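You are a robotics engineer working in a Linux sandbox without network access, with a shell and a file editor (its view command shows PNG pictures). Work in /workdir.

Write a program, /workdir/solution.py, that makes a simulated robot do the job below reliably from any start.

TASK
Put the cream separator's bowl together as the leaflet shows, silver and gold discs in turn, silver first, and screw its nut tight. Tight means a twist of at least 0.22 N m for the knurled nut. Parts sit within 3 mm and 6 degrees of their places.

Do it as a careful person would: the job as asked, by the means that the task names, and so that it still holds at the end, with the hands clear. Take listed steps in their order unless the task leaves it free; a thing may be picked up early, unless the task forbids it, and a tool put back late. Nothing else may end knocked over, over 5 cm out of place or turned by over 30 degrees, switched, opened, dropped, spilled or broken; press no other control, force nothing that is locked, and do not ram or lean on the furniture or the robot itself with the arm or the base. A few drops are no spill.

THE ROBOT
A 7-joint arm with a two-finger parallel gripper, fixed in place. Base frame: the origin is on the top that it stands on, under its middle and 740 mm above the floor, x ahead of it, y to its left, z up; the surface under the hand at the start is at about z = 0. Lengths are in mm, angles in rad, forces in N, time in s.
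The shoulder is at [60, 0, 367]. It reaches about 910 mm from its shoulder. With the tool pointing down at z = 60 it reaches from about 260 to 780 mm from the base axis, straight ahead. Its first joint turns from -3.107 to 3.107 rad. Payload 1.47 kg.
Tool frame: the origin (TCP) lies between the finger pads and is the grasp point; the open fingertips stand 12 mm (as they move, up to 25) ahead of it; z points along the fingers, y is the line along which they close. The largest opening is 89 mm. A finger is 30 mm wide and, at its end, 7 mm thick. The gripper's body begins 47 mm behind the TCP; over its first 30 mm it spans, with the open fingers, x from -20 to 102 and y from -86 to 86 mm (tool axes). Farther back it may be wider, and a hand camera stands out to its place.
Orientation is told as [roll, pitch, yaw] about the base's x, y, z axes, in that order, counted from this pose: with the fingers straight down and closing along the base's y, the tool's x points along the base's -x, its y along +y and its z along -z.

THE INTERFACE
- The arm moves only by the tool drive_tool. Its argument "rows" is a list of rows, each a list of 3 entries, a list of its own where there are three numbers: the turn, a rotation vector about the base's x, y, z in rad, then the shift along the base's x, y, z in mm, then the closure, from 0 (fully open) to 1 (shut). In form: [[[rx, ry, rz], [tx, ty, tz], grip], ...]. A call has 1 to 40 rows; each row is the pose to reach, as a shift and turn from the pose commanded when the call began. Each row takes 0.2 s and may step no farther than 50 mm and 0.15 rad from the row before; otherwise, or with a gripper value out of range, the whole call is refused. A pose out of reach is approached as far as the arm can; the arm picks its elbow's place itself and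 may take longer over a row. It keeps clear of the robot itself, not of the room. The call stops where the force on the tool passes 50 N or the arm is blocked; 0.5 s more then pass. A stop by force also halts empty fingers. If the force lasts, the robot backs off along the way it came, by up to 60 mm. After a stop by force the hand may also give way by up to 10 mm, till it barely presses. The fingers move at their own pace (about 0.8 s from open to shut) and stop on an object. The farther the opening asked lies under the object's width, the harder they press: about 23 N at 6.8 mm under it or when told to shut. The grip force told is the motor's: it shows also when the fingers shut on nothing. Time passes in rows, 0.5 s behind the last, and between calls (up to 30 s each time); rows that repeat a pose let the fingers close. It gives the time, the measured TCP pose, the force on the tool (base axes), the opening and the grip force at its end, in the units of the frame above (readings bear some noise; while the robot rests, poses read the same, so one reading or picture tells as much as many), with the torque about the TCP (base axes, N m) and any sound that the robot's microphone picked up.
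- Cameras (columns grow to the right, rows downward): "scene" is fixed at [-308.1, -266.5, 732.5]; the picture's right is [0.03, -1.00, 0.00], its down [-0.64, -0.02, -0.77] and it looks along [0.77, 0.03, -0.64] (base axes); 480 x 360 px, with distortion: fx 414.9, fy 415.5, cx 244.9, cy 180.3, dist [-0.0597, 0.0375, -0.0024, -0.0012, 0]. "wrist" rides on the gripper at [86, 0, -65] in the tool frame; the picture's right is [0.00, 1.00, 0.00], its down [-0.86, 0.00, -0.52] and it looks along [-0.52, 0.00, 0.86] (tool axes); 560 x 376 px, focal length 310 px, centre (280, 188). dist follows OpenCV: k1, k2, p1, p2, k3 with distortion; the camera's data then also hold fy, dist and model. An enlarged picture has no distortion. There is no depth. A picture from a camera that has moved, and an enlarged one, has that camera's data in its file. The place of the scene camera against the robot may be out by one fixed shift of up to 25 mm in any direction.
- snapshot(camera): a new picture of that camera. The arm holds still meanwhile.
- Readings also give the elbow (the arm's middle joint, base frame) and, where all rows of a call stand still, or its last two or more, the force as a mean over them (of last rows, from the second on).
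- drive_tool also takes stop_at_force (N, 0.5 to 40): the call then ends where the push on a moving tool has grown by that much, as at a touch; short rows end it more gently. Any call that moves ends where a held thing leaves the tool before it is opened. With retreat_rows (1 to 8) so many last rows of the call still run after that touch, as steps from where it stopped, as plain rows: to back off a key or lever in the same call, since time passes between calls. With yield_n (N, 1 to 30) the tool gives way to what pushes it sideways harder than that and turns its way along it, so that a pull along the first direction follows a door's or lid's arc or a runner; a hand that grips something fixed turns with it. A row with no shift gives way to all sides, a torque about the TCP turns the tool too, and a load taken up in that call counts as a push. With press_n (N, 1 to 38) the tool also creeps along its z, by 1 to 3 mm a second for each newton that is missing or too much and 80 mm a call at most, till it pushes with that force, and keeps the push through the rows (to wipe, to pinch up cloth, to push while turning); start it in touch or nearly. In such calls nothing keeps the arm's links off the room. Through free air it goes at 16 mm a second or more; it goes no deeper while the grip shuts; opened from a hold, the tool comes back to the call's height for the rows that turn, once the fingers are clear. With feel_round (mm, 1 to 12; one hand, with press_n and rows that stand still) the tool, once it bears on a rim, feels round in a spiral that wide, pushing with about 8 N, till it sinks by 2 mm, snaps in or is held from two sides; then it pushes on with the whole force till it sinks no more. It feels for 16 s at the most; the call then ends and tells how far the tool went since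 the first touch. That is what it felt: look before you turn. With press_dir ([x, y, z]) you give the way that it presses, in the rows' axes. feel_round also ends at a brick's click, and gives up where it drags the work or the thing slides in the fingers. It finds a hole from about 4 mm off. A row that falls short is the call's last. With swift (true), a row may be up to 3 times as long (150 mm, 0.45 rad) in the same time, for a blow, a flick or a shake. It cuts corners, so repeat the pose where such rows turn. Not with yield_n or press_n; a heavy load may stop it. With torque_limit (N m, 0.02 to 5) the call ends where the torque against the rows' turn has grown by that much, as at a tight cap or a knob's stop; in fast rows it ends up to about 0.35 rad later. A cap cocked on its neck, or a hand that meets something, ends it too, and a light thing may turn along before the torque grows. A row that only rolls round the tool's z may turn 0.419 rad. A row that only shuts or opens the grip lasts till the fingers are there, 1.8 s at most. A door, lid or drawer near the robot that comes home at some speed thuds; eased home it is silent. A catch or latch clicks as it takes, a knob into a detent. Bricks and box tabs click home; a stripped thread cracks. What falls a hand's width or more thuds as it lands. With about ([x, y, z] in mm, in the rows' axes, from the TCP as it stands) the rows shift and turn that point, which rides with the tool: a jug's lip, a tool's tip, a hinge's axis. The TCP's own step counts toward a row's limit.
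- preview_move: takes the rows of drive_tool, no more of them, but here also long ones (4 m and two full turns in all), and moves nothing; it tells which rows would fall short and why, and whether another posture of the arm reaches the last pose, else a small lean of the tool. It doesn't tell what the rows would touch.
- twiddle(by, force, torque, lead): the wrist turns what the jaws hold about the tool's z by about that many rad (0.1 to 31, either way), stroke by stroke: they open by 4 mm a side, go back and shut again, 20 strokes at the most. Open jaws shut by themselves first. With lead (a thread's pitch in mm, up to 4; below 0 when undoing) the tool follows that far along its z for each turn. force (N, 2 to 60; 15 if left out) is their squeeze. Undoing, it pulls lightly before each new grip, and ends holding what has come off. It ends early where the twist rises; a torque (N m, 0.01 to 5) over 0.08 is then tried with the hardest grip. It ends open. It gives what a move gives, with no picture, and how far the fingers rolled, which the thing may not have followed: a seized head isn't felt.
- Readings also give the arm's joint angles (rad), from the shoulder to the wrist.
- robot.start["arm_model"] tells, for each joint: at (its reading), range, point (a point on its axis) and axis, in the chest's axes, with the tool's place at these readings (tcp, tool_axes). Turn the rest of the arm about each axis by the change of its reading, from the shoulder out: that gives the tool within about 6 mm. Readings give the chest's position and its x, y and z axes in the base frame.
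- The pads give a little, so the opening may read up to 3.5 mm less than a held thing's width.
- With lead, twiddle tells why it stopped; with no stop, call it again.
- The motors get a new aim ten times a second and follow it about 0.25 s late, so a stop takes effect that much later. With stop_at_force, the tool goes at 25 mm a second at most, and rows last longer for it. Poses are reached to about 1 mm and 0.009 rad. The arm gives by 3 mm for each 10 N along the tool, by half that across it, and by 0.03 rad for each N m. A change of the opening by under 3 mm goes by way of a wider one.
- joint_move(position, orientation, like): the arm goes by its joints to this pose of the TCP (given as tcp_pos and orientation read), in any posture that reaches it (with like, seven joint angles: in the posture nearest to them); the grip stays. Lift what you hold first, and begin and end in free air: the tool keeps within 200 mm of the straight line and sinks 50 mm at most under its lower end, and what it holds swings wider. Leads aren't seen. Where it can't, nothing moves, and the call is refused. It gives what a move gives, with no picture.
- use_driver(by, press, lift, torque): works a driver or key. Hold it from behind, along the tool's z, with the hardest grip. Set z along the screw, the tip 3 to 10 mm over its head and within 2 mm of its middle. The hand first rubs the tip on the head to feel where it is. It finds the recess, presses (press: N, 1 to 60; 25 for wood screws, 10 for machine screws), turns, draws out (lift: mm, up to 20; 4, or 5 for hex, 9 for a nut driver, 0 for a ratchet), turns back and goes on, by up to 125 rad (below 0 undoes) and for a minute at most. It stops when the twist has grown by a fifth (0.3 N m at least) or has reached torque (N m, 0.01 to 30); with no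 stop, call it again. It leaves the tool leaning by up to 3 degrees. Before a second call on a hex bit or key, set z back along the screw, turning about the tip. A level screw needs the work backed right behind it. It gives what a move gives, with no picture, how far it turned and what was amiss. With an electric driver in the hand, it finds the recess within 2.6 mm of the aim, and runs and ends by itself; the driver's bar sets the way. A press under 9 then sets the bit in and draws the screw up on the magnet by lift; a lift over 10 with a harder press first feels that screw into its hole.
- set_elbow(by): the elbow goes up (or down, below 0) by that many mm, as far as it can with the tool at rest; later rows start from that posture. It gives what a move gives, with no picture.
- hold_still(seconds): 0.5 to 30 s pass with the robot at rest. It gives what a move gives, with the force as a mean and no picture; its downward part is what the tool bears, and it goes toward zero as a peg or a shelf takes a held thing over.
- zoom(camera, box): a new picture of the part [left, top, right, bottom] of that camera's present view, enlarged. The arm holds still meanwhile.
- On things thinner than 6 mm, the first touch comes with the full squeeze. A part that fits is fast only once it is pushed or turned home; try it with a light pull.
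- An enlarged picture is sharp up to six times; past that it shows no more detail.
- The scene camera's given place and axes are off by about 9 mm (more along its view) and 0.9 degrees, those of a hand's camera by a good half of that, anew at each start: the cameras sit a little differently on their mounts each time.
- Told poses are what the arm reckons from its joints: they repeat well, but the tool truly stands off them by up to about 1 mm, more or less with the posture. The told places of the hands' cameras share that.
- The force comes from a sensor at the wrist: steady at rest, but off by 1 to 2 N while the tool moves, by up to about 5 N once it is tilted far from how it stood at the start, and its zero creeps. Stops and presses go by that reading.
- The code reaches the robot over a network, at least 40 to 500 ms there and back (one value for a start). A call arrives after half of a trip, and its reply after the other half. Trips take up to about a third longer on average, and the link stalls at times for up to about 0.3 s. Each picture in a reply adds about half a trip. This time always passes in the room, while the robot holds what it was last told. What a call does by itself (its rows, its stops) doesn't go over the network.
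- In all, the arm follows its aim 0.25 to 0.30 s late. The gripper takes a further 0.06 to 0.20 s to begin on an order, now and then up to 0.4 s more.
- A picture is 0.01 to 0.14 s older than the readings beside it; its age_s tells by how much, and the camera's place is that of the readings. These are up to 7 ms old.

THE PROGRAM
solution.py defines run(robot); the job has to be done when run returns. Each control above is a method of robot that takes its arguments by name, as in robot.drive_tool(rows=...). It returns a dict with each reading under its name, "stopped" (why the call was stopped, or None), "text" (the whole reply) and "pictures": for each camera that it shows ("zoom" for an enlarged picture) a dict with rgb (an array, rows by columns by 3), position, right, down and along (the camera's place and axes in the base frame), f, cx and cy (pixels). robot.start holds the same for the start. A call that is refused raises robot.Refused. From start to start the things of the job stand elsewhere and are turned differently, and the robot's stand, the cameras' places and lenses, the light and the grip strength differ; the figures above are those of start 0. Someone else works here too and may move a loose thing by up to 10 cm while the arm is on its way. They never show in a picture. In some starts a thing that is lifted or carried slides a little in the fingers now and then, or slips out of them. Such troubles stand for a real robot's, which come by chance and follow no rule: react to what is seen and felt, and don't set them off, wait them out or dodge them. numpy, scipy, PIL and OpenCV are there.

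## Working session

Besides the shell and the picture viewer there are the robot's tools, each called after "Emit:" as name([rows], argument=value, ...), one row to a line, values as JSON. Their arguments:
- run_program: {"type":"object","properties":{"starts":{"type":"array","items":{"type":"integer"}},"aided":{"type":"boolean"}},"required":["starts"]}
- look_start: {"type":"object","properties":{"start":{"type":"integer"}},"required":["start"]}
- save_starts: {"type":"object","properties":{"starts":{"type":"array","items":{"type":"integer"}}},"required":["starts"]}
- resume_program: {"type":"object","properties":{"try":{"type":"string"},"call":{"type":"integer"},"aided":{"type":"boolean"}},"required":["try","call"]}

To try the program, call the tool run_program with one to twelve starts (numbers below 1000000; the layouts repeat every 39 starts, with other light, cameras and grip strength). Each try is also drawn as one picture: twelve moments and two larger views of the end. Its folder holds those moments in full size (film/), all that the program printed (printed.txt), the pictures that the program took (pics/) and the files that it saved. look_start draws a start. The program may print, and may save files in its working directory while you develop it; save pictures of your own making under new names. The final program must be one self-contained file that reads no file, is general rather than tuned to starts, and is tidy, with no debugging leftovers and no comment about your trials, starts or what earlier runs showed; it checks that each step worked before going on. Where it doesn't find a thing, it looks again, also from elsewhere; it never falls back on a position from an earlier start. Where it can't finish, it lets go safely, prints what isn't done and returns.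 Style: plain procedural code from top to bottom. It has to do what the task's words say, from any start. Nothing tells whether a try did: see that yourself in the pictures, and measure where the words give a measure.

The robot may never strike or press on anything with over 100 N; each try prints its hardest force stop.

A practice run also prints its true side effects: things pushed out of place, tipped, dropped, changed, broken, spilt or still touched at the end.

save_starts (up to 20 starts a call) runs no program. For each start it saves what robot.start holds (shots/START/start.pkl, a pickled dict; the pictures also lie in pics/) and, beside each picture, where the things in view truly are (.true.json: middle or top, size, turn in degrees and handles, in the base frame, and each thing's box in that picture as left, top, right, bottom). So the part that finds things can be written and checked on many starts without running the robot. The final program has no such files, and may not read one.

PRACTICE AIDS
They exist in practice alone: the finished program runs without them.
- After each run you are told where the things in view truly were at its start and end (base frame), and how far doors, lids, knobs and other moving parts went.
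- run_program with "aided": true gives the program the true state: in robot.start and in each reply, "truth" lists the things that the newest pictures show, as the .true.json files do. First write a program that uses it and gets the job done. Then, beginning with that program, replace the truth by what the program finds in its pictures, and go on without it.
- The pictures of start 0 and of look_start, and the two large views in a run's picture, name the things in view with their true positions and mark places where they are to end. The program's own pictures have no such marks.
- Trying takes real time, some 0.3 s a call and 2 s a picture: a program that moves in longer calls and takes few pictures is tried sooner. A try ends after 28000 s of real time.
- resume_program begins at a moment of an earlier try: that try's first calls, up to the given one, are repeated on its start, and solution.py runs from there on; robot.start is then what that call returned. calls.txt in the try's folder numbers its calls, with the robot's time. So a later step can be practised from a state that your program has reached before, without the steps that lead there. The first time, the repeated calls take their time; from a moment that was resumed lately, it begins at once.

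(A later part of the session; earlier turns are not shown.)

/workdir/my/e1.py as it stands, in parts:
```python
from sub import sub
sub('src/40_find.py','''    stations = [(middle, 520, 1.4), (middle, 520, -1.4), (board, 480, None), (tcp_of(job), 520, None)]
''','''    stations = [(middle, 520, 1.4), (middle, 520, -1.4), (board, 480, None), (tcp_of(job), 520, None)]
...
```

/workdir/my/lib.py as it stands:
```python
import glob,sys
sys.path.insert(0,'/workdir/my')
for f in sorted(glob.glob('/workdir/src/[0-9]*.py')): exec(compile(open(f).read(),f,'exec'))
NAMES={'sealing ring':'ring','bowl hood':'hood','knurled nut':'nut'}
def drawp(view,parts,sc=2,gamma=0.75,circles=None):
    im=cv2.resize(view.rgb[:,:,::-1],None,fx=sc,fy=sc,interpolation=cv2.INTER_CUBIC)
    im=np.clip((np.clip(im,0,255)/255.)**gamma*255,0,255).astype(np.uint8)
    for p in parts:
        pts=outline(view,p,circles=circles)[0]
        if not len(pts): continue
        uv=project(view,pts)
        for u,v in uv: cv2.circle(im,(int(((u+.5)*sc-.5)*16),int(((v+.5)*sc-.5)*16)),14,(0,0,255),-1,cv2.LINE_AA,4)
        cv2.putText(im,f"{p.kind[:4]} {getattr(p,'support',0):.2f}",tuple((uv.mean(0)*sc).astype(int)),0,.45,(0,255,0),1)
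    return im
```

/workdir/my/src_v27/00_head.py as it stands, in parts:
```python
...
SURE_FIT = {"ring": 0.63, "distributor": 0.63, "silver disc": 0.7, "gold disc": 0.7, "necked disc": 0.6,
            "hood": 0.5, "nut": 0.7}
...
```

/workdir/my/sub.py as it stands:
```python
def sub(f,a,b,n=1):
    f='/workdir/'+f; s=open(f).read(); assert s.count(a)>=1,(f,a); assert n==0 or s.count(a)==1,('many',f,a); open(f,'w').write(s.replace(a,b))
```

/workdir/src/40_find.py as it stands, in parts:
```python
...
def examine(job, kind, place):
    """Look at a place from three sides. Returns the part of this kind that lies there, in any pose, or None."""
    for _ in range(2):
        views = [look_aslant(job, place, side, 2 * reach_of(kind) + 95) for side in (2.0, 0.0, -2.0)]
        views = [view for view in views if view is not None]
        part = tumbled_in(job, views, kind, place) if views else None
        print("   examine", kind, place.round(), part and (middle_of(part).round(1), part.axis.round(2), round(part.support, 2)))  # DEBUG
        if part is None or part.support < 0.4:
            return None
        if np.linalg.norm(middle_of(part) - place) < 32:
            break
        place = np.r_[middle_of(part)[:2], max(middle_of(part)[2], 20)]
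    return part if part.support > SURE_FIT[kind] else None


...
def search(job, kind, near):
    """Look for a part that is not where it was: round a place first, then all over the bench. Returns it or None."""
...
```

View /workdir/my/m1.png

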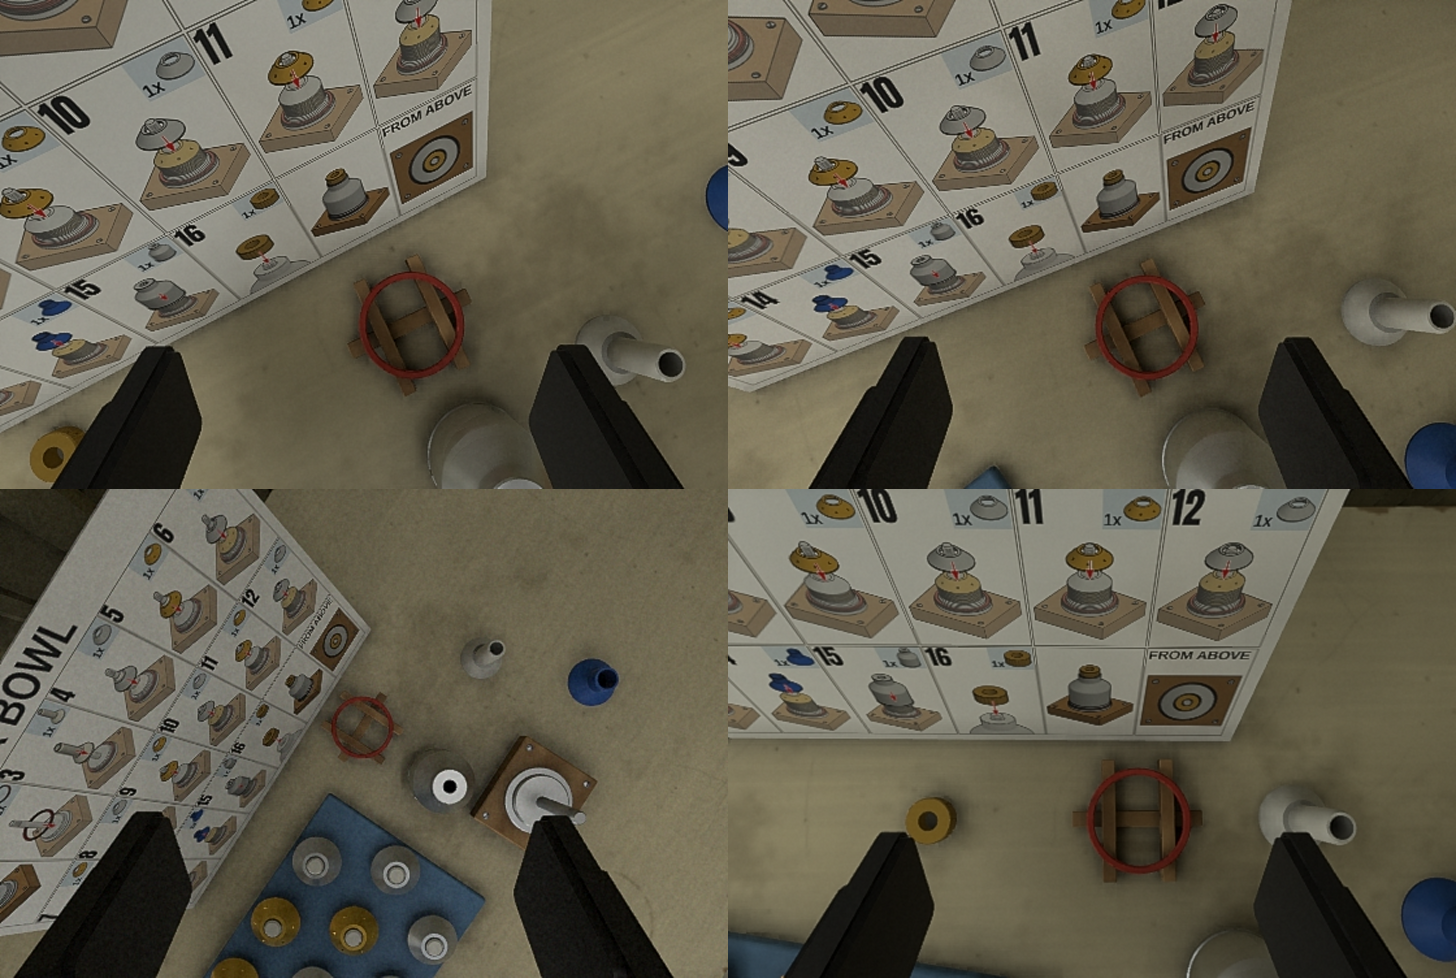

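```bash
cd /workdir/my; cat > t34.py <<'E'
import glob,re
from lib import SURE_FIT
rows=[]
for f in sorted(glob.glob('/workdir/runs/02*/out.txt')+glob.glob('/workdir/runs/01[6-9]*/out.txt')):
    for l in open(f):
        m=re.search(r'examine (.*?) \[(.*?)\] \(array\(\[(.*?)\]\), array\(\[(.*?)\]\), (?:np.float64\()?([\d.]+)',l)
        if m:
            k=m[1]; mid=[float(x) for x in m[3].split(',')]; ax=[float(x) for x in m[4].split(',')]; s=float(m[5])
            if 0.4<s<SURE_FIT[k]+.06: rows.append((k,abs(ax[2])>.995,s,mid,ax[2],f.split('/')[-2],l.split(']')[0]))
for r in sorted(rows): print(*r)
E
python t34.py
```

```text
distributor False 0.41 [324.4, 16.5, 43.7] 0.92 022_start45 [327
distributor False 0.42 [-145.6, -141.0, 63.0] 0.56 022_start45 [278
distributor False 0.43 [-104.4, -157.8, 63.7] -0.27 022_start45 [272
distributor False 0.44 [324.3, 16.5, 44.1] 0.92 022_start45 [113
distributor False 0.48 [234.8, 252.6, 69.0] -0.93 028_start130 [56
distributor False 0.5 [646.7, -355.2, 31.4] 0.98 021_start64 [44
distributor True 0.52 [498.1, -422.5, 30.3] 1.0 022_start45 [240
distributor True 0.54 [437.9, -391.2, 32.5] 1.0 022_start45 [93
distributor True 0.55 [496.4, -421.8, 34.3] 1.0 022_start45 [297
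distributor True 0.56 [497.5, -421.0, 32.6] 1.0 022_start45 [321
distributor True 0.59 [496.0, -421.8, 33.4] 1.0 022_start45 [222
distributor True 0.61 [437.3, -391.8, 33.1] 1.0 022_start45 [101
distributor True 0.62 [495.7, -421.9, 33.3] 1.0 022_start45 [214
distributor True 0.63 [329.4, 164.9, 32.8] 1.0 028_start130 [64
distributor True 0.63 [437.3, -391.8, 33.4] 1.0 022_start45 [164
distributor True 0.64 [270.5, 192.9, 33.2] 1.0 027_start133 [76
distributor True 0.64 [828.9, -221.8, 30.3] 1.0 021_start71 [59
distributor True 0.66 [641.2, -361.0, 31.4] 1.0 021_start64 [50
distributor True 0.67 [327.9, 183.0, 31.5] 1.0 027_start132 [49
gold disc False 0.44 [575.8, -469.7, 31.4] 0.24 020_start28 [374
gold disc False 0.6 [568.2, 550.9, 35.8] 0.35 027_start129 [313
gold disc False 0.68 [556.4, -291.3, 44.3] 0.14 019_start25 [97
gold disc True 0.75 [571.3, -457.7, 9.0] 1.0 020_start28 [430
necked disc False 0.49 [167.8, 42.0, 37.4] -0.94 027_start129 [420
necked disc False 0.63 [170.2, 43.2, 19.6] 0.96 027_start129 [456
ring False 0.67 [559.8, 295.6, 37.7] -0.34 027_start134 [42
silver disc False 0.41 [491.1, -225.9, 18.1] -0.86 021_start45 [485
silver disc False 0.41 [492.6, -231.2, 7.1] 0.99 021_start45 [556
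silver disc False 0.42 [-174.3, 189.7, 72.3] -0.12 023_start128 [116
silver disc False 0.42 [398.6, -386.9, 38.6] -0.12 023_start123 [304
silver disc False 0.42 [435.8, -502.8, 20.1] -0.89 021_start45 [1097
silver disc False 0.43 [-133.1, 226.0, 46.1] -0.09 023_start128 [403
silver disc False 0.43 [439.4, -505.1, 8.7] 0.98 021_start45 [1091
silver disc False 0.43 [769.0, -51.8, 44.5] 0.06 021_start45 [380
silver disc False 0.43 [790.1, -106.1, 23.8] 0.8 019_start20 [119
silver disc False 0.44 [488.6, -230.8, 9.1] 0.98 021_start45 [369
silver disc False 0.44 [533.7, 307.0, 27.1] 0.13 023_start128 [605
silver disc False 0.44 [567.2, -163.3, 37.7] 0.32 019_start20 [105
silver disc False 0.44 [770.3, -50.6, 41.1] -0.02 021_start45 [650
silver disc False 0.45 [-142.3, 227.5, 60.9] 0.17 023_start128 [109
silver disc False 0.45 [494.0, -229.2, 10.0] 0.99 021_start45 [730
silver disc False 0.45 [543.0, -294.0, 45.2] 0.67 019_start20 [141
silver disc False 0.45 [789.6, -107.2, 30.8] 0.96 019_start20 [112
silver disc False 0.45 [821.6, -81.2, 46.6] 0.07 021_start45 [914
silver disc False 0.46 [571.9, -0.6, 33.2] 0.98 021_start45 [470
silver disc False 0.47 [-174.9, 185.8, 62.1] 0.04 023_start128 [410
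silver disc False 0.48 [672.2, 51.1, 38.5] -0.05 021_start45 [689
silver disc False 0.48 [757.1, -34.5, 31.5] 0.14 021_start45 [268
silver disc False 0.48 [770.2, -45.5, 32.5] 0.08 021_start45 [164
silver disc False 0.49 [435.7, -501.3, 16.4] -0.89 021_start45 [1161
silver disc False 0.49 [489.6, -227.7, 8.7] 0.99 021_start45 [890
silver disc False 0.49 [574.7, -0.6, 33.2] 0.98 021_start45 [478
silver disc False 0.5 [489.1, -231.5, 6.7] 0.99 021_start45 [778
silver disc False 0.51 [486.4, -227.6, 15.1] -0.83 021_start45 [724
silver disc False 0.51 [570.3, 0.7, 34.9] 0.84 021_start45 [771
silver disc False 0.51 [680.7, 53.7, 48.1] 0.37 021_start45 [419
silver disc False 0.52 [437.9, -503.9, 8.6] 0.99 021_start45 [711
silver disc False 0.52 [679.1, 52.9, 52.8] 0.3 021_start45 [945
silver disc False 0.52 [710.0, -1.4, 25.6] 0.23 021_start45 [528
silver disc False 0.52 [758.6, -32.4, 32.3] 0.06 021_start45 [796
silver disc False 0.52 [758.7, -33.0, 34.0] 0.06 021_start45 [503
silver disc False 0.52 [797.0, -78.8, 38.6] 0.05 021_start45 [157
silver disc False 0.53 [671.3, 51.1, 42.0] -0.08 021_start45 [150
silver disc False 0.53 [680.3, 53.8, 48.2] 0.37 021_start45 [302
silver disc False 0.53 [819.0, -84.7, 56.9] -0.26 021_start45 [128
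silver disc False 0.55 [520.6, -298.2, 51.8] 0.12 019_start20 [147
silver disc False 0.55 [571.0, 0.2, 35.9] 0.91 021_start45 [763
silver disc False 0.55 [772.8, -43.9, 59.1] -0.11 021_start45 [259
silver disc False 0.56 [669.4, 58.7, 29.4] 0.01 021_start45 [425
silver disc False 0.56 [669.7, 50.3, 44.2] 0.02 021_start45 [818
silver disc False 0.56 [671.3, 51.9, 42.1] -0.04 021_start45 [1080
silver disc False 0.57 [214.9, 355.8, 60.5] 0.66 023_start128 [511
silver disc False 0.57 [571.2, 0.4, 35.4] 0.93 021_start45 [883
silver disc False 0.57 [669.7, 58.5, 29.3] -0.01 021_start45 [695
silver disc False 0.57 [671.7, 53.1, 44.8] 0.07 021_start45 [1183
silver disc False 0.57 [681.6, 65.3, 39.2] 0.47 021_start45 [1177
silver disc False 0.57 [760.4, -34.1, 30.9] 0.03 021_start45 [387
silver disc False 0.58 [569.4, 0.4, 35.3] 0.87 021_start45 [875
silver disc False 0.58 [666.0, 56.0, 38.3] -0.07 021_start45 [936
silver disc False 0.58 [671.3, 52.5, 45.9] 0.05 021_start45 [951
silver disc False 0.58 [764.9, -44.7, 63.4] -0.01 021_start45 [657
silver disc False 0.58 [784.4, -41.3, 42.4] 0.02 021_start45 [122
silver disc False 0.59 [623.2, 95.5, 45.9] 0.03 021_start45 [680
silver disc False 0.59 [667.8, 49.4, 43.1] 0.02 021_start45 [410
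silver disc False 0.59 [670.7, 53.2, 44.7] 0.06 021_start45 [308
silver disc False 0.59 [763.7, -42.7, 62.2] -0.02 021_start45 [275
silver disc False 0.59 [764.2, -42.8, 61.8] -0.02 021_start45 [510
silver disc False 0.59 [817.7, -75.2, 43.5] 0.22 021_start45 [921
silver disc False 0.6 [568.9, 0.2, 35.8] 0.88 021_start45 [1047
silver disc False 0.6 [668.5, 48.4, 44.4] 0.02 021_start45 [812
silver disc False 0.6 [764.0, -42.7, 61.7] -0.02 021_start45 [803
silver disc False 0.61 [539.2, 121.2, 33.8] -0.34 019_start20 [92
silver disc False 0.61 [570.0, -297.3, 30.5] 0.05 019_start20 [135
silver disc False 0.61 [784.4, -41.2, 42.5] 0.01 021_start45 [253
silver disc False 0.62 [533.7, -319.0, 47.8] 0.33 019_start20 [84
silver disc False 0.62 [580.7, 78.7, 27.5] -0.07 019_start20 [99
silver disc False 0.62 [622.5, 94.7, 47.7] 0.02 021_start45 [293
silver disc False 0.62 [623.1, 95.6, 44.9] 0.04 021_start45 [519
silver disc False 0.62 [624.7, 93.1, 46.4] 0.05 021_start45 [930
silver disc False 0.62 [680.8, 58.1, 41.2] 0.11 021_start45 [1074
silver disc False 0.63 [454.3, -697.6, 54.5] -0.34 021_start45 [331
silver disc False 0.63 [454.4, -696.4, 57.7] -0.34 021_start45 [196
silver disc False 0.63 [569.1, -0.0, 35.5] 0.87 021_start45 [1137
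silver disc False 0.63 [675.1, 50.9, 49.1] 0.38 021_start45 [144
silver disc False 0.65 [543.8, -289.5, 32.3] -0.17 019_start20 [78
silver disc False 0.67 [478.2, -678.5, 125.9] -0.52 021_start45 [204
silver disc True 0.44 [441.5, -505.4, 8.1] 1.0 021_start45 [625
silver disc True 0.45 [446.9, -398.2, 8.2] 1.0 021_start45 [1111
silver disc True 0.48 [447.2, -396.8, 9.8] 1.0 021_start45 [111
silver disc True 0.49 [447.2, -398.2, 7.7] 1.0 021_start45 [639
silver disc True 0.49 [489.3, -232.7, 9.7] 1.0 021_start45 [1020
silver disc True 0.5 [443.5, -396.2, 7.8] 1.0 021_start45 [704
silver disc True 0.51 [443.8, -396.1, 7.4] 1.0 021_start45 [960
silver disc True 0.52 [489.7, -231.1, 6.9] 1.0 021_start45 [396
silver disc True 0.52 [587.6, -275.9, 47.4] 1.0 021_start45 [232
silver disc True 0.53 [443.6, -396.1, 7.7] 1.0 021_start45 [434
silver disc True 0.54 [438.7, -503.7, 8.0] 1.0 021_start45 [1034
silver disc True 0.54 [443.4, -396.3, 7.6] 1.0 021_start45 [1154
silver disc True 0.54 [443.5, -395.9, 8.0] 1.0 021_start45 [847
silver disc True 0.54 [443.7, -396.3, 7.6] 1.0 021_start45 [175
silver disc True 0.54 [443.8, -395.8, 8.4] 1.0 021_start45 [971
silver disc True 0.55 [438.4, -503.7, 7.5] 1.0 021_start45 [718
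silver disc True 0.55 [438.6, -503.7, 7.8] 1.0 021_start45 [1168
silver disc True 0.55 [443.6, -396.3, 7.7] 1.0 021_start45 [829
silver disc True 0.55 [443.8, -396.3, 7.5] 1.0 021_start45 [1027
silver disc True 0.55 [443.9, -395.4, 9.9] 1.0 021_start45 [103
silver disc True 0.56 [438.8, -503.6, 9.1] 1.0 021_start45 [978
silver disc True 0.56 [443.9, -396.0, 8.6] 1.0 021_start45 [541
silver disc True 0.56 [490.4, -230.9, 7.1] 1.0 021_start45 [840
silver disc True 0.57 [438.6, -503.5, 8.9] 1.0 021_start45 [854
silver disc True 0.58 [572.1, 1.1, 34.6] 1.0 021_start45 [673
silver disc True 0.65 [221.2, 339.5, 56.7] 1.0 023_start128 [173
silver disc True 0.69 [221.5, 340.4, 53.8] 1.0 023_start128 [75
silver disc True 0.69 [521.7, -210.6, 10.6] 1.0 023_start125 [281
silver disc True 0.7 [221.9, 338.8, 60.8] 1.0 023_start128 [257
silver disc True 0.75 [518.9, -213.2, 10.3] 1.0 023_start125 [371
```

```bash
cd /workdir/my; cat > e2.py <<'E'
from sub import sub
sub('src/40_find.py','''    return part if part.support > SURE_FIT[kind] else None
''','''    level = abs(part.axis[2]) > 0.997  # a chance fit seldom is
    return part if part.support > SURE_FIT[kind] - 0.09 * level else None
''')
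E
python e2.py; cd ..; sh mk.sh
```

```text
(no output)
```

Emit:
run_program(starts=[143,144,145,146,147,148,149,150,151,152,153,154])

```text
start 143: the program ran to its end; ended at 627 s after 299 calls; force stops 0; side effects: none; picture: runs/029_start143/film.png
truly, at the start (base frame, mm): silver disc middle [390.0, -47.0, 32.0], turned -53.0 degrees; gold disc middle [295.0, -63.0, 32.0], turned -53.0 degrees; silver disc middle [350.0, -134.0, 32.0], turned -53.0 degrees; gold disc middle [430.0, 41.0, 32.0], turned -53.0 degrees; silver disc middle [539.0, -102.0, 32.0], turned -53.0 degrees; gold disc middle [335.0, 25.0, 32.0], turned -53.0 degrees; silver disc middle [404.0, -206.0, 32.0], turned -53.0 degrees; gold disc middle [444.0, -118.0, 32.0], turned -53.0 degrees; silver disc middle [499.0, -190.0, 32.0], turned -53.0 degrees; gold disc middle [485.0, -31.0, 32.0], turned -53.0 degrees; sealing ring middle [718.0, -88.0, 14.0], turned -45.0 degrees; distributor middle [848.0, -222.0, 31.0], turned 120.0 degrees; necked disc middle [730.0, -398.0, 17.0], turned 54.0 degrees; bowl hood middle [657.0, -208.0, 41.0], turned -133.0 degrees; knurled nut middle [548.0, 77.0, 7.0], turned 46.0 degrees; drying board middle [417.0, -83.0, 22.0], turned -53.0 degrees
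truly, at the end (base frame, mm): sealing ring middle [587.0, -275.0, 35.0], turned -77.0 degrees; bowl hood middle [587.0, -275.0, 77.0], turned -141.0 degrees; knurled nut middle [587.0, -276.0, 125.0], turned 23.0 degrees; drying board middle [417.0, -83.0, 22.0], turned -53.0 degrees; ring rest middle [717.0, -89.0, 6.0], turned -45.0 degrees; separator leaflet middle [756.0, 91.0, 133.0], turned -45.0 degrees
[297] The bowl is together and its nut is tight.

start 144: the program ran to its end; ended at 640 s after 304 calls; force stops 0; side effects: none; picture: runs/029_start144/film.png
truly, at the start (base frame, mm): silver disc middle [694.0, 276.0, 32.0], turned -130.0 degrees; gold disc middle [658.0, 365.0, 32.0], turned -130.0 degrees; silver disc middle [600.0, 296.0, 32.0], turned -130.0 degrees; gold disc middle [788.0, 255.0, 32.0], turned -130.0 degrees; silver disc middle [672.0, 118.0, 32.0], turned -130.0 degrees; gold disc middle [752.0, 344.0, 32.0], turned -130.0 degrees; silver disc middle [542.0, 227.0, 32.0], turned -130.0 degrees; gold disc middle [636.0, 207.0, 32.0], turned -130.0 degrees; silver disc middle [578.0, 138.0, 32.0], turned -130.0 degrees; gold disc middle [730.0, 186.0, 32.0], turned -130.0 degrees; sealing ring middle [583.0, -46.0, 14.0], turned -135.0 degrees; distributor middle [429.0, -197.0, 31.0], turned -60.0 degrees; necked disc middle [356.0, -93.0, 17.0], turned 49.0 degrees; bowl hood middle [509.0, 45.0, 41.0], turned -19.0 degrees; knurled nut middle [433.0, 359.0, 7.0], turned 176.0 degrees
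truly, at the end (base frame, mm): sealing ring middle [396.0, 84.0, 35.0], turned -93.0 degrees; bowl hood middle [396.0, 85.0, 77.0], turned -1.0 degrees; knurled nut middle [396.0, 85.0, 125.0], turned 157.0 degrees; ring rest middle [583.0, -46.0, 6.0], turned -135.0 degrees; drying board middle [665.0, 241.0, 22.0], turned -130.0 degrees
[302] The bowl is together and its nut is tight.

start 145: the program ran to its end; ended at 586 s after 251 calls; force stops 0; side effects: none; picture: runs/029_start145/film.png
truly, at the start (base frame, mm): silver disc middle [314.0, -6.0, 32.0], turned -47.0 degrees; gold disc middle [221.0, -31.0, 32.0], turned -47.0 degrees; silver disc middle [282.0, -97.0, 32.0], turned -47.0 degrees; gold disc middle [346.0, 85.0, 32.0], turned -47.0 degrees; silver disc middle [468.0, -47.0, 32.0], turned -47.0 degrees; gold disc middle [253.0, 60.0, 32.0], turned -47.0 degrees; silver disc middle [344.0, -163.0, 32.0], turned -47.0 degrees; gold disc middle [375.0, -72.0, 32.0], turned -47.0 degrees; silver disc middle [437.0, -138.0, 32.0], turned -47.0 degrees; gold disc middle [407.0, 19.0, 32.0], turned -47.0 degrees; sealing ring middle [634.0, -104.0, 14.0], turned -43.0 degrees; distributor middle [811.0, -244.0, 31.0], turned -23.0 degrees; necked disc middle [650.0, -253.0, 17.0], turned -44.0 degrees; bowl hood middle [547.0, -176.0, 41.0], turned -61.0 degrees; knurled nut middle [468.0, 95.0, 7.0], turned -127.0 degrees; drying board middle [345.0, -39.0, 22.0], turned -47.0 degrees
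truly, at the end (base frame, mm): silver disc middle [314.0, -6.0, 32.0], turned -47.0 degrees; gold disc middle [221.0, -31.0, 32.0], turned -47.0 degrees; silver disc middle [282.0, -97.0, 32.0], turned -47.0 degrees; gold disc middle [346.0, 85.0, 32.0], turned -47.0 degrees; silver disc middle [468.0, -47.0, 32.0], turned -47.0 degrees; gold disc middle [253.0, 60.0, 32.0], turned -47.0 degrees; silver disc middle [344.0, -163.0, 32.0], turned -47.0 degrees; gold disc middle [375.0, -72.0, 32.0], turned -47.0 degrees; silver disc middle [437.0, -138.0, 32.0], turned -47.0 degrees; gold disc middle [407.0, 19.0, 32.0], turned -47.0 degrees; sealing ring middle [515.0, -277.0, 39.0], turned -77.0 degrees; distributor middle [811.0, -244.0, 31.0], turned -23.0 degrees; necked disc middle [650.0, -253.0, 17.0], turned -44.0 degrees; bowl hood middle [547.0, -176.0, 41.0], turned -61.0 degrees; knurled nut middle [468.0, 95.0, 7.0], turned -127.0 degrees; ring rest middle [628.0, -109.0, 6.0], turned -45.0 degrees
[250] Stopped: the ring could not be put on. Not put on: ring, distributor, silver disc, gold disc, silver disc, gold disc, silver disc, gold disc, silver disc, gold disc, silver disc, gold disc, necked disc, hood, nut.

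start 146: the program ran to its end; ended at 631 s after 328 calls; force stops 0; side effects: none; picture: runs/029_start146/film.png
truly, at the start (base frame, mm): silver disc middle [601.0, 369.0, 32.0], turned -150.0 degrees; gold disc middle [597.0, 465.0, 32.0], turned -150.0 degrees; silver disc middle [519.0, 419.0, 32.0], turned -150.0 degrees; gold disc middle [683.0, 318.0, 32.0], turned -150.0 degrees; silver disc middle [528.0, 227.0, 32.0], turned -150.0 degrees; gold disc middle [679.0, 414.0, 32.0], turned -150.0 degrees; silver disc middle [442.0, 374.0, 32.0], turned -150.0 degrees; gold disc middle [523.0, 323.0, 32.0], turned -150.0 degrees; silver disc middle [446.0, 278.0, 32.0], turned -150.0 degrees; gold disc middle [605.0, 273.0, 32.0], turned -150.0 degrees; sealing ring middle [513.0, 25.0, 14.0], turned -135.0 degrees; distributor middle [315.0, -110.0, 31.0], turned 176.0 degrees; necked disc middle [409.0, -29.0, 17.0], turned 12.0 degrees; bowl hood middle [257.0, 79.0, 41.0], turned -116.0 degrees; knurled nut middle [628.0, 121.0, 7.0], turned 172.0 degrees
truly, at the end (base frame, mm): sealing ring middle [325.0, 156.0, 35.0], turned -77.0 degrees; bowl hood middle [326.0, 155.0, 77.0], turned -147.0 degrees; knurled nut middle [325.0, 156.0, 125.0], turned -171.0 degrees; ring rest middle [512.0, 25.0, 6.0], turned -135.0 degrees; drying board middle [562.0, 346.0, 22.0], turned -150.0 degrees; separator leaflet middle [692.0, -13.0, 133.0], turned -135.0 degrees
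[326] The bowl is together and its nut is tight.

start 147: the program ran to its end; ended at 722 s after 338 calls; force stops 0; side effects: none; picture: runs/029_start147/film.png
truly, at the start (base frame, mm): silver disc middle [253.0, 697.0, 32.0], turned -100.0 degrees; gold disc middle [177.0, 755.0, 32.0], turned -100.0 degrees; silver disc middle [161.0, 667.0, 32.0], turned -100.0 degrees; gold disc middle [344.0, 726.0, 32.0], turned -100.0 degrees; silver disc middle [313.0, 549.0, 32.0], turned -100.0 degrees; gold disc middle [268.0, 785.0, 32.0], turned -100.0 degrees; silver disc middle [146.0, 578.0, 32.0], turned -100.0 degrees; gold disc middle [237.0, 608.0, 32.0], turned -100.0 degrees; silver disc middle [222.0, 519.0, 32.0], turned -100.0 degrees; gold disc middle [329.0, 638.0, 32.0], turned -100.0 degrees; sealing ring middle [428.0, 354.0, 14.0], turned -82.0 degrees; distributor middle [476.0, 150.0, 31.0], turned -180.0 degrees; necked disc middle [260.0, 185.0, 17.0], turned 46.0 degrees; bowl hood middle [315.0, 361.0, 41.0], turned -77.0 degrees; knurled nut middle [440.0, 592.0, 7.0], turned -128.0 degrees
truly, at the end (base frame, mm): sealing ring middle [220.0, 340.0, 35.0], turned -30.0 degrees; bowl hood middle [220.0, 340.0, 77.0], turned -55.0 degrees; knurled nut middle [220.0, 340.0, 125.0], turned -113.0 degrees; ring rest middle [428.0, 354.0, 6.0], turned -82.0 degrees; drying board middle [245.0, 652.0, 22.0], turned -100.0 degrees; separator leaflet middle [599.0, 480.0, 133.0], turned -90.0 degrees
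[336] The bowl is together and its nut is tight.

start 148: the program ran to its end; ended at 662 s after 301 calls; force stops 0; side effects: none; picture: runs/029_start148/film.png
truly, at the start (base frame, mm): silver disc middle [652.0, 306.0, 32.0], turned -130.0 degrees; gold disc middle [615.0, 395.0, 32.0], turned -130.0 degrees; silver disc middle [558.0, 325.0, 32.0], turned -130.0 degrees; gold disc middle [746.0, 286.0, 32.0], turned -130.0 degrees; silver disc middle [632.0, 147.0, 32.0], turned -130.0 degrees; gold disc middle [709.0, 375.0, 32.0], turned -130.0 degrees; silver disc middle [500.0, 256.0, 32.0], turned -130.0 degrees; gold disc middle [595.0, 236.0, 32.0], turned -130.0 degrees; silver disc middle [537.0, 167.0, 32.0], turned -130.0 degrees; gold disc middle [689.0, 217.0, 32.0], turned -130.0 degrees; sealing ring middle [568.0, -58.0, 14.0], turned -133.0 degrees; distributor middle [340.0, -192.0, 31.0], turned 37.0 degrees; necked disc middle [276.0, -83.0, 17.0], turned -173.0 degrees; bowl hood middle [508.0, 35.0, 41.0], turned -141.0 degrees; knurled nut middle [708.0, 74.0, 7.0], turned 128.0 degrees; ring rest middle [568.0, -58.0, 6.0], turned -133.0 degrees
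truly, at the end (base frame, mm): sealing ring middle [396.0, 85.0, 35.0], turned -63.0 degrees; bowl hood middle [396.0, 85.0, 77.0], turned -140.0 degrees; knurled nut middle [396.0, 85.0, 125.0], turned 137.0 degrees; ring rest middle [569.0, -58.0, 6.0], turned -133.0 degrees; drying board middle [623.0, 271.0, 22.0], turned -130.0 degrees
[299] The bowl is together and its nut is tight.

start 149: the program ran to its end; ended at 697 s after 316 calls; force stops 0; side effects: none; picture: runs/029_start149/film.png
truly, at the start (base frame, mm): silver disc middle [341.0, -11.0, 32.0], turned -41.0 degrees; gold disc middle [252.0, -46.0, 32.0], turned -41.0 degrees; silver disc middle [319.0, -105.0, 32.0], turned -41.0 degrees; gold disc middle [363.0, 82.0, 32.0], turned -41.0 degrees; silver disc middle [499.0, -36.0, 32.0], turned -41.0 degrees; gold disc middle [273.0, 48.0, 32.0], turned -41.0 degrees; silver disc middle [387.0, -164.0, 32.0], turned -41.0 degrees; gold disc middle [409.0, -70.0, 32.0], turned -41.0 degrees; silver disc middle [477.0, -129.0, 32.0], turned -41.0 degrees; gold disc middle [431.0, 23.0, 32.0], turned -41.0 degrees; sealing ring middle [698.0, -78.0, 14.0], turned -47.0 degrees; distributor middle [856.0, -202.0, 31.0], turned -66.0 degrees; necked disc middle [683.0, -355.0, 17.0], turned 19.0 degrees; bowl hood middle [606.0, -145.0, 41.0], turned -35.0 degrees; knurled nut middle [535.0, 90.0, 7.0], turned 111.0 degrees; drying board middle [375.0, -41.0, 22.0], turned -41.0 degrees
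truly, at the end (base frame, mm): sealing ring middle [552.0, -240.0, 35.0], turned -79.0 degrees; bowl hood middle [552.0, -240.0, 77.0], turned -33.0 degrees; knurled nut middle [552.0, -240.0, 125.0], turned 84.0 degrees; drying board middle [375.0, -41.0, 22.0], turned -41.0 degrees; ring rest middle [698.0, -78.0, 6.0], turned -48.0 degrees; separator leaflet middle [720.0, 127.0, 133.0], turned -45.0 degrees
[314] The bowl is together and its nut is tight.

start 150: the program ran to its end; ended at 611 s after 305 calls; force stops 0; side effects: none; picture: runs/029_start150/film.png
truly, at the start (base frame, mm): silver disc middle [272.0, 678.0, 32.0], turned -93.0 degrees; gold disc middle [189.0, 727.0, 32.0], turned -93.0 degrees; silver disc middle [185.0, 637.0, 32.0], turned -93.0 degrees; gold disc middle [359.0, 719.0, 32.0], turned -93.0 degrees; silver disc middle [351.0, 539.0, 32.0], turned -93.0 degrees; gold disc middle [276.0, 768.0, 32.0], turned -93.0 degrees; silver disc middle [181.0, 547.0, 32.0], turned -93.0 degrees; gold disc middle [268.0, 588.0, 32.0], turned -93.0 degrees; silver disc middle [264.0, 498.0, 32.0], turned -93.0 degrees; gold disc middle [355.0, 629.0, 32.0], turned -93.0 degrees; sealing ring middle [430.0, 332.0, 14.0], turned -80.0 degrees; distributor middle [389.0, 151.0, 31.0], turned 39.0 degrees; necked disc middle [221.0, 236.0, 17.0], turned 86.0 degrees; bowl hood middle [309.0, 380.0, 41.0], turned -67.0 degrees; knurled nut middle [445.0, 534.0, 7.0], turned -157.0 degrees; drying board middle [270.0, 633.0, 22.0], turned -93.0 degrees
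truly, at the end (base frame, mm): sealing ring middle [220.0, 341.0, 35.0], turned -29.0 degrees; bowl hood middle [221.0, 339.0, 77.0], turned -68.0 degrees; knurled nut middle [220.0, 340.0, 125.0], turned -139.0 degrees; ring rest middle [430.0, 332.0, 6.0], turned -81.0 degrees; drying board middle [270.0, 633.0, 22.0], turned -93.0 degrees
[303] The bowl is together and its nut is tight.

start 151: the program ran to its end; ended at 739 s after 349 calls; force stops 0; side effects: none; picture: runs/029_start151/film.png
truly, at the start (base frame, mm): silver disc middle [518.0, 440.0, 32.0], turned -113.0 degrees; gold disc middle [457.0, 515.0, 32.0], turned -113.0 degrees; silver disc middle [422.0, 432.0, 32.0], turned -113.0 degrees; gold disc middle [614.0, 449.0, 32.0], turned -113.0 degrees; silver disc middle [544.0, 283.0, 32.0], turned -113.0 degrees; gold disc middle [553.0, 523.0, 32.0], turned -113.0 degrees; silver disc middle [387.0, 349.0, 32.0], turned -113.0 degrees; gold disc middle [483.0, 357.0, 32.0], turned -113.0 degrees; silver disc middle [448.0, 275.0, 32.0], turned -113.0 degrees; gold disc middle [579.0, 366.0, 32.0], turned -113.0 degrees; sealing ring middle [525.0, 47.0, 14.0], turned -131.0 degrees; distributor middle [196.0, 154.0, 31.0], turned -126.0 degrees; necked disc middle [284.0, -28.0, 17.0], turned -133.0 degrees; bowl hood middle [396.0, 81.0, 41.0], turned -30.0 degrees; knurled nut middle [743.0, 265.0, 7.0], turned 130.0 degrees; ring rest middle [525.0, 47.0, 6.0], turned -131.0 degrees
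truly, at the end (base frame, mm): sealing ring middle [326.0, 156.0, 35.0], turned -77.0 degrees; bowl hood middle [326.0, 155.0, 77.0], turned -10.0 degrees; knurled nut middle [325.0, 156.0, 125.0], turned -147.0 degrees; ring rest middle [525.0, 47.0, 6.0], turned -131.0 degrees; drying board middle [501.0, 399.0, 22.0], turned -113.0 degrees; separator leaflet middle [692.0, -13.0, 133.0], turned -135.0 degrees
[347] The bowl is together and its nut is tight.

start 152: the program ran to its end; ended at 649 s after 307 calls; force stops 0; side effects: none; picture: runs/029_start152/film.png
truly, at the start (base frame, mm): silver disc middle [646.0, 344.0, 32.0], turned -129.0 degrees; gold disc middle [608.0, 432.0, 32.0], turned -129.0 degrees; silver disc middle [552.0, 363.0, 32.0], turned -129.0 degrees; gold disc middle [740.0, 326.0, 32.0], turned -129.0 degrees; silver disc middle [627.0, 186.0, 32.0], turned -129.0 degrees; gold disc middle [703.0, 414.0, 32.0], turned -129.0 degrees; silver disc middle [495.0, 293.0, 32.0], turned -129.0 degrees; gold disc middle [589.0, 274.0, 32.0], turned -129.0 degrees; silver disc middle [533.0, 204.0, 32.0], turned -129.0 degrees; gold disc middle [684.0, 256.0, 32.0], turned -129.0 degrees; sealing ring middle [656.0, 32.0, 14.0], turned -135.0 degrees; distributor middle [258.0, -154.0, 31.0], turned -97.0 degrees; necked disc middle [331.0, -20.0, 17.0], turned 32.0 degrees; bowl hood middle [470.0, -6.0, 41.0], turned 123.0 degrees; knurled nut middle [526.0, -132.0, 7.0], turned -51.0 degrees; separator leaflet middle [779.0, -77.0, 133.0], turned -135.0 degrees
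truly, at the end (base frame, mm): sealing ring middle [396.0, 84.0, 35.0], turned -106.0 degrees; bowl hood middle [396.0, 84.0, 77.0], turned 129.0 degrees; knurled nut middle [396.0, 85.0, 125.0], turned -23.0 degrees; ring rest middle [657.0, 32.0, 6.0], turned -136.0 degrees; drying board middle [618.0, 309.0, 22.0], turned -129.0 degrees
[305] The bowl is together and its nut is tight.

start 153: the program ran to its end; ended at 837 s after 353 calls; force stops 0; side effects: none; picture: runs/029_start153/film.png
truly, at the start (base frame, mm): silver disc middle [603.0, 382.0, 32.0], turned -128.0 degrees; gold disc middle [564.0, 470.0, 32.0], turned -128.0 degrees; silver disc middle [508.0, 400.0, 32.0], turned -128.0 degrees; gold disc middle [697.0, 365.0, 32.0], turned -128.0 degrees; silver disc middle [586.0, 224.0, 32.0], turned -128.0 degrees; gold disc middle [658.0, 453.0, 32.0], turned -128.0 degrees; silver disc middle [452.0, 329.0, 32.0], turned -128.0 degrees; gold disc middle [547.0, 312.0, 32.0], turned -128.0 degrees; silver disc middle [491.0, 241.0, 32.0], turned -128.0 degrees; gold disc middle [642.0, 294.0, 32.0], turned -128.0 degrees; sealing ring middle [584.0, -38.0, 14.0], turned -131.0 degrees; distributor middle [485.0, -192.0, 31.0], turned 81.0 degrees; necked disc middle [283.0, 15.0, 17.0], turned -163.0 degrees; bowl hood middle [487.0, 23.0, 41.0], turned -31.0 degrees; knurled nut middle [764.0, 200.0, 7.0], turned 164.0 degrees; drying board middle [575.0, 347.0, 22.0], turned -128.0 degrees
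truly, at the end (base frame, mm): sealing ring middle [396.0, 85.0, 35.0], turned -103.0 degrees; bowl hood middle [396.0, 84.0, 77.0], turned -30.0 degrees; knurled nut middle [396.0, 85.0, 125.0], turned 87.0 degrees; ring rest middle [584.0, -38.0, 6.0], turned -131.0 degrees; drying board middle [575.0, 347.0, 22.0], turned -128.0 degrees
[351] The bowl is together and its nut is tight.

start 154: the program ran to its end; ended at 614 s after 263 calls; force stops 0; side effects: none; picture: runs/029_start154/film.png
truly, at the start (base frame, mm): silver disc middle [295.0, -73.0, 32.0], turned -44.0 degrees; gold disc middle [203.0, -102.0, 32.0], turned -44.0 degrees; silver disc middle [268.0, -165.0, 32.0], turned -44.0 degrees; gold disc middle [322.0, 20.0, 32.0], turned -44.0 degrees; silver disc middle [451.0, -106.0, 32.0], turned -44.0 degrees; gold disc middle [231.0, -10.0, 32.0], turned -44.0 degrees; silver disc middle [332.0, -228.0, 32.0], turned -44.0 degrees; gold disc middle [359.0, -135.0, 32.0], turned -44.0 degrees; silver disc middle [424.0, -198.0, 32.0], turned -44.0 degrees; gold disc middle [387.0, -43.0, 32.0], turned -44.0 degrees; sealing ring middle [730.0, -195.0, 14.0], turned -41.0 degrees; distributor middle [836.0, -294.0, 31.0], turned -89.0 degrees; necked disc middle [665.0, -344.0, 17.0], turned -150.0 degrees; bowl hood middle [594.0, -228.0, 41.0], turned -20.0 degrees; knurled nut middle [387.0, 69.0, 7.0], turned 81.0 degrees; drying board middle [327.0, -104.0, 22.0], turned -44.0 degrees
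truly, at the end (base frame, mm): silver disc middle [295.0, -73.0, 32.0], turned -44.0 degrees; gold disc middle [203.0, -102.0, 32.0], turned -44.0 degrees; silver disc middle [268.0, -165.0, 32.0], turned -44.0 degrees; gold disc middle [322.0, 20.0, 32.0], turned -44.0 degrees; silver disc middle [451.0, -106.0, 32.0], turned -44.0 degrees; gold disc middle [231.0, -10.0, 32.0], turned -44.0 degrees; silver disc middle [332.0, -228.0, 32.0], turned -44.0 degrees; gold disc middle [359.0, -135.0, 32.0], turned -44.0 degrees; silver disc middle [424.0, -198.0, 32.0], turned -44.0 degrees; gold disc middle [387.0, -43.0, 32.0], turned -44.0 degrees; sealing ring middle [550.0, -311.0, 39.0], turned -101.0 degrees; distributor middle [836.0, -294.0, 31.0], turned -89.0 degrees; necked disc middle [665.0, -344.0, 17.0], turned -150.0 degrees; bowl hood middle [594.0, -228.0, 41.0], turned -20.0 degrees; knurled nut middle [387.0, 69.0, 7.0], turned 81.0 degrees; ring rest middle [730.0, -194.0, 6.0], turned -41.0 degrees
[262] Stopped: the ring could not be put on. Not put on: ring, distributor, silver disc, gold disc, silver disc, gold disc, silver disc, gold disc, silver disc, gold disc, silver disc, gold disc, necked disc, hood, nut.
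```

```bash
cd /workdir/my; head -48 ../runs/029_start145/out.txt | cut -c1-135; echo; head -40 ../runs/029_start154/out.txt | cut -c1-135
```

```text
[12] mount [-3.4 -4.7 -2.8  3.   7.2  1.7] base [ 514.9 -276.    -0. ] 15 [-0.  -1.  -0.1  1.  -0.4  0.7  0.2]
[15] pick ring at [ 633.4 -105.4   12. ] cost 10.3 depth 0.0 grasp (2, -8, 6, 0.66) z [ 0.61  0.   -0.79]
[18]    close [-0.3  0.2 -0. ] 0.64 shown 0.75
[20]    short 0.1 width 5.9 F [0.6, -0.3, 1.7]
[24]    held moved [ 0.9 -0.8  0.9] tilt [-0.01  -0.047 -0.006] 0.75
[25]    spindle [ 0.  -0.3  0. ] 0.79
[28]    reached 47.1 of 47.5 F [-0.1, 0.1, 1.4] w 5.9 
[31]    seat [0.9 1.4 3.6] tilt [0.003 0.06 ] 0.58
[31] LEFT ring [ 515. -276.   33.] 14.0 None
[40]    examine ring [ 515. -276.   50.] (array([ 515.7, -274.2,   33. ]), array([ 0.23, -0.26, -0.94]), 0.67)
[43] pick ring at [ 516.2 -274.8   31.1] cost 130.2 depth 5.8 grasp (2, 10, 3, -0.6) z [-0.54  0.35 -0.76]
[54]    examine ring [ 515. -276.   50.] (array([ 515.6, -274.2,   33.7]), array([ 0.21, -0.27, -0.94]), 0.69)
[57] pick ring at [ 516.  -274.7   31.9] cost 124.8 depth 5.3 grasp (2, -10, 3, 0.6) z [ 0.56 -0.34 -0.76]
[68]    examine ring [ 515. -276.   50.] (array([ 515.1, -277.2,   34.7]), array([-0.17,  0.  , -0.98]), 0.75)
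[71] pick ring at [ 514.8 -277.2   32.8] cost 167.5 depth 7.9 grasp (2, 10, 3, -0.7) z [-0.64  0.17 -0.75]
[82]    examine ring [ 515. -276.   50.] (array([ 514. , -277.6,   37.1]), array([-0.2 , -0.09,  0.98]), 0.73)
[85] pick ring at [ 514.3 -277.4   35.2] cost 113.4 depth 4.6 grasp (2, -10, 3, 0.7) z [ 0.63  0.22 -0.74]
[96]    examine ring [ 515. -276.   50.] (array([ 515.2, -278.2,   36. ]), array([ 0.05,  0.23, -0.97]), 0.66)
[99] pick ring at [ 515.3 -277.7   34. ] cost 125.4 depth 5.3 grasp (2, 10, 3, -0.7) z [-0.61 -0.24 -0.76]
[110]    examine ring [ 515. -276.   50.] (array([ 515.8, -274.7,   32.6]), array([ 0.2 , -0.3 , -0.93]), 0.7)
[113] pick ring at [ 516.2 -275.3   30.7] cost 136.1 depth 6.3 grasp (2, 10, 3, -0.9) z [-0.73 -0.36 -0.58]
[124]    examine ring [ 515. -276.   50.] (array([ 515.5, -274.4,   33.9]), array([ 0.2 , -0.29, -0.94]), 0.69)
[127] pick ring at [ 515.9 -274.9   32. ] cost 121.2 depth 5.4 grasp (2, -10, 3, 1.0) z [ 0.76  0.34 -0.55]
[138]    examine ring [ 515. -276.   50.] (array([ 513.9, -277.5,   37.3]), array([-0.19, -0.09,  0.98]), 0.72)
[141] pick ring at [ 514.3 -277.3   35.3] cost 116.8 depth 4.7 grasp (2, 10, 3, -0.7) z [-0.61 -0.2  -0.77]
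[152]    examine ring [ 515. -276.   50.] (array([ 513.9, -277.3,   36.5]), array([-0.19, -0.1 ,  0.98]), 0.72)
[155] pick ring at [ 514.3 -277.1   34.5] cost 131.1 depth 5.4 grasp (2, -10, 3, 0.8) z [ 0.66 -0.21 -0.72]
[166]    examine ring [ 515. -276.   50.] (array([ 513.9, -277.4,   37.8]), array([ 0.16,  0.07, -0.99]), 0.72)
[169] pick ring at [ 514.2 -277.3   35.9] cost 127.9 depth 4.8 grasp (2, 10, 3, -0.7) z [-0.63  0.17 -0.75]
[180]    examine ring [ 515. -276.   50.] (array([ 514.1, -277.4,   36.8]), array([-0.21, -0.09,  0.97]), 0.73)
[183] pick ring at [ 514.5 -277.2   34.9] cost 129.1 depth 5.0 grasp (2, -10, 3, 0.6) z [ 0.62  0.21 -0.76]
[194]    examine ring [ 515. -276.   50.] (array([ 514.1, -277.2,   36.6]), array([-0.2 , -0.1 ,  0.98]), 0.75)
[197] pick ring at [ 514.4 -277.    34.7] cost 139.4 depth 5.7 grasp (2, -10, 3, -0.1) z [-0.14 -0.21 -0.97]
[208]    examine ring [ 515. -276.   50.] (array([ 515.6, -274.3,   33.6]), array([ 0.2 , -0.27, -0.94]), 0.68)
[211] pick ring at [ 516.  -274.8   31.8] cost 134.1 depth 6.1 grasp (2, -10, 3, 1.2) z [ 0.87 -0.34 -0.36]
[222]    examine ring [ 515. -276.   50.] (array([ 513.7, -277.4,   38. ]), array([ 0.16,  0.08, -0.98]), 0.68)
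[225] pick ring at [ 514.1 -277.2   36. ] cost 131.0 depth 4.7 grasp (2, -10, 3, 0.7) z [ 0.67 -0.17 -0.72]
[236]    examine ring [ 515. -276.   50.] (array([ 513.8, -277.5,   37. ]), array([-0.18, -0.1 ,  0.98]), 0.73)
[239] pick ring at [ 514.2 -277.3   35. ] cost 144.5 depth 5.1 grasp (2, 10, 3, -0.7) z [-0.64 -0.2  -0.74]
[250]    examine ring [ 515. -276.   50.] (array([ 515.1, -277.7,   33.4]), array([-0.02, -0.1 , -0.99]), 0.73)
[250] Stopped: the ring could not be put on. Not put on: ring, distributor, silver disc, gold disc, silver disc, gold disc, silver disc

[24] mount [-6.7  2.   8.1 -0.9 -3.3  2.9] base [ 550.4 -309.6   -0. ] 15 [ 0.  -2.7  0.5  2.3  0.8  0.5  0.3]
[27] pick ring at [ 728.6 -194.1   12. ] cost 7.9 depth 0.0 grasp (2, -8, 6, 0.66) z [ 0.61  0.   -0.79]
[30]    close [-0.   0.4 -0. ] 0.73 shown 0.75
[32]    short 1.2 width 6.3 F [-0.2, 0.1, -0.4]
[36]    held moved [-0.  -0.2  0.1] tilt [-0.009 -0.049 -0.005] 0.84
[37]    spindle [ 0.2 -0.3  0. ] 0.79
[40]    reached 47.8 of 47.5 F [0.1, 0.2, -0.3] w 6.3 
[43]    seat [1.4 0.8 4. ] tilt [ 0.092 -0.057] 0.62
[43] LEFT ring [ 550. -310.   33.] 14.0 None
[52]    examine ring [ 550. -310.   50.] (array([ 549.2, -309.1,   37.8]), array([ 0.23,  0.  , -0.97]), 0.71)
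[55] pick ring at [ 549.6 -309.1   35.8] cost 95.7 depth 3.8 grasp (2, -10, 3, 0.7) z [ 0.64 -0.23 -0.74]
[66]    examine ring [ 550. -310.   50.] (array([ 549.5, -309.3,   37.7]), array([ 0.24,  0.01, -0.97]), 0.75)
[69] pick ring at [ 550.  -309.3   35.7] cost 93.2 depth 3.7 grasp (2, 10, 3, -0.7) z [-0.65 -0.23 -0.72]
[80]    examine ring [ 550. -310.   50.] (array([ 551.5, -309.8,   34.1]), array([-0.17,  0.18,  0.97]), 0.81)
[83] pick ring at [ 551.8 -310.2   32.1] cost 148.8 depth 7.0 grasp (2, 10, 3, -0.7) z [-0.62  0.25 -0.74]
[94]    examine ring [ 550. -310.   50.] (array([ 551.4, -309.7,   34.3]), array([-0.18,  0.18,  0.97]), 0.81)
[97] pick ring at [ 551.7 -310.1   32.4] cost 143.3 depth 6.6 grasp (2, -10, 3, 0.7) z [ 0.62 -0.25 -0.75]
[108]    examine ring [ 550. -310.   50.] (array([ 549.1, -309. ,   37.6]), array([ 0.23, -0.  , -0.97]), 0.73)
[111] pick ring at [ 549.6 -309.    35.6] cost 100.8 depth 4.0 grasp (2, -10, 3, 0.7) z [ 0.65  0.22 -0.73]
[122]    examine ring [ 550. -310.   50.] (array([ 551.1, -309.7,   34.9]), array([-0.15,  0.17,  0.97]), 0.74)
[125] pick ring at [ 551.4 -310.1   33. ] cost 144.3 depth 6.7 grasp (2, 10, 3, -0.7) z [-0.65 -0.23 -0.72]
[136]    examine ring [ 550. -310.   50.] (array([ 551.4, -309.6,   34.2]), array([-0.16,  0.17,  0.97]), 0.75)
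[139] pick ring at [ 551.8 -309.9   32.3] cost 154.3 depth 7.2 grasp (2, -10, 3, 0.8) z [ 0.7   0.24 -0.68]
[150]    examine ring [ 550. -310.   50.] (array([ 551.6, -309.8,   33.5]), array([-0.18,  0.19,  0.97]), 0.77)
[153] pick ring at [ 551.9 -310.2   31.5] cost 161.2 depth 7.9 grasp (2, -10, 3, -0.1) z [-0.14  0.26 -0.96]
[164]    examine ring [ 550. -310.   50.] (array([ 551.5, -309.9,   33.2]), array([-0.18,  0.19,  0.96]), 0.77)
[167] pick ring at [ 551.9 -310.2   31.3] cost 168.2 depth 8.5 grasp (2, 10, 3, 0.2) z [ 0.19 -0.26 -0.95]
[178]    examine ring [ 550. -310.   50.] (array([ 549.2, -309.2,   37.9]), array([ 0.23,  0.  , -0.97]), 0.71)
[181] pick ring at [ 549.7 -309.2   36. ] cost 100.4 depth 3.7 grasp (2, 10, 3, -0.7) z [-0.66  0.23 -0.71]
[192]    examine ring [ 550. -310.   50.] (array([ 551.4, -309.7,   34. ]), array([-0.16,  0.19,  0.97]), 0.73)
[195] pick ring at [ 551.7 -310.1   32.1] cost 164.2 depth 8.5 grasp (2, -10, 3, -0.3) z [-0.17  0.22 -0.96]
[206]    examine ring [ 550. -310.   50.] (array([ 551.5, -309.8,   34. ]), array([-0.16,  0.19,  0.97]), 0.75)
[209] pick ring at [ 551.8 -310.1   32. ] cost 168.3 depth 7.4 grasp (2, -10, 3, 0.8) z [ 0.64 -0.23 -0.73]
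[220]    examine ring [ 550. -310.   50.] (array([ 550.5, -309. ,   34.1]), array([ 0.18, -0.02,  0.98]), 0.72)
[223] pick ring at [ 550.2 -308.9   32.1] cost 182.9 depth 8.7 grasp (2, -10, 3, 0.8) z [ 0.73  0.18 -0.67]
[234]    examine ring [ 550. -310.   50.] (array([ 549.2, -309.1,   37.8]), array([ 0.24,  0.02, -0.97]), 0.72)
[237] pick ring at [ 549.6 -309.1   35.9] cost 104.5 depth 3.4 grasp (2, 10, 3, -0.7) z [-0.6  -0.24 -0.77]
[248]    examine ring [ 550. -310.   50.] (array([ 551.4, -309.7,   34.3]), array([-0.17,  0.18,  0.97]), 0.74)
[251] pick ring at [ 551.7 -310.    32.3] cost 164.4 depth 7.0 grasp (2, 10, 3, -0.8) z [-0.67 -0.24 -0.7 ]
[262]    examine ring [ 550. -310.   50.] (array([ 551.2, -310. ,   34.3]), array([-0.15,  0.2 ,  0.97]), 0.73)
```

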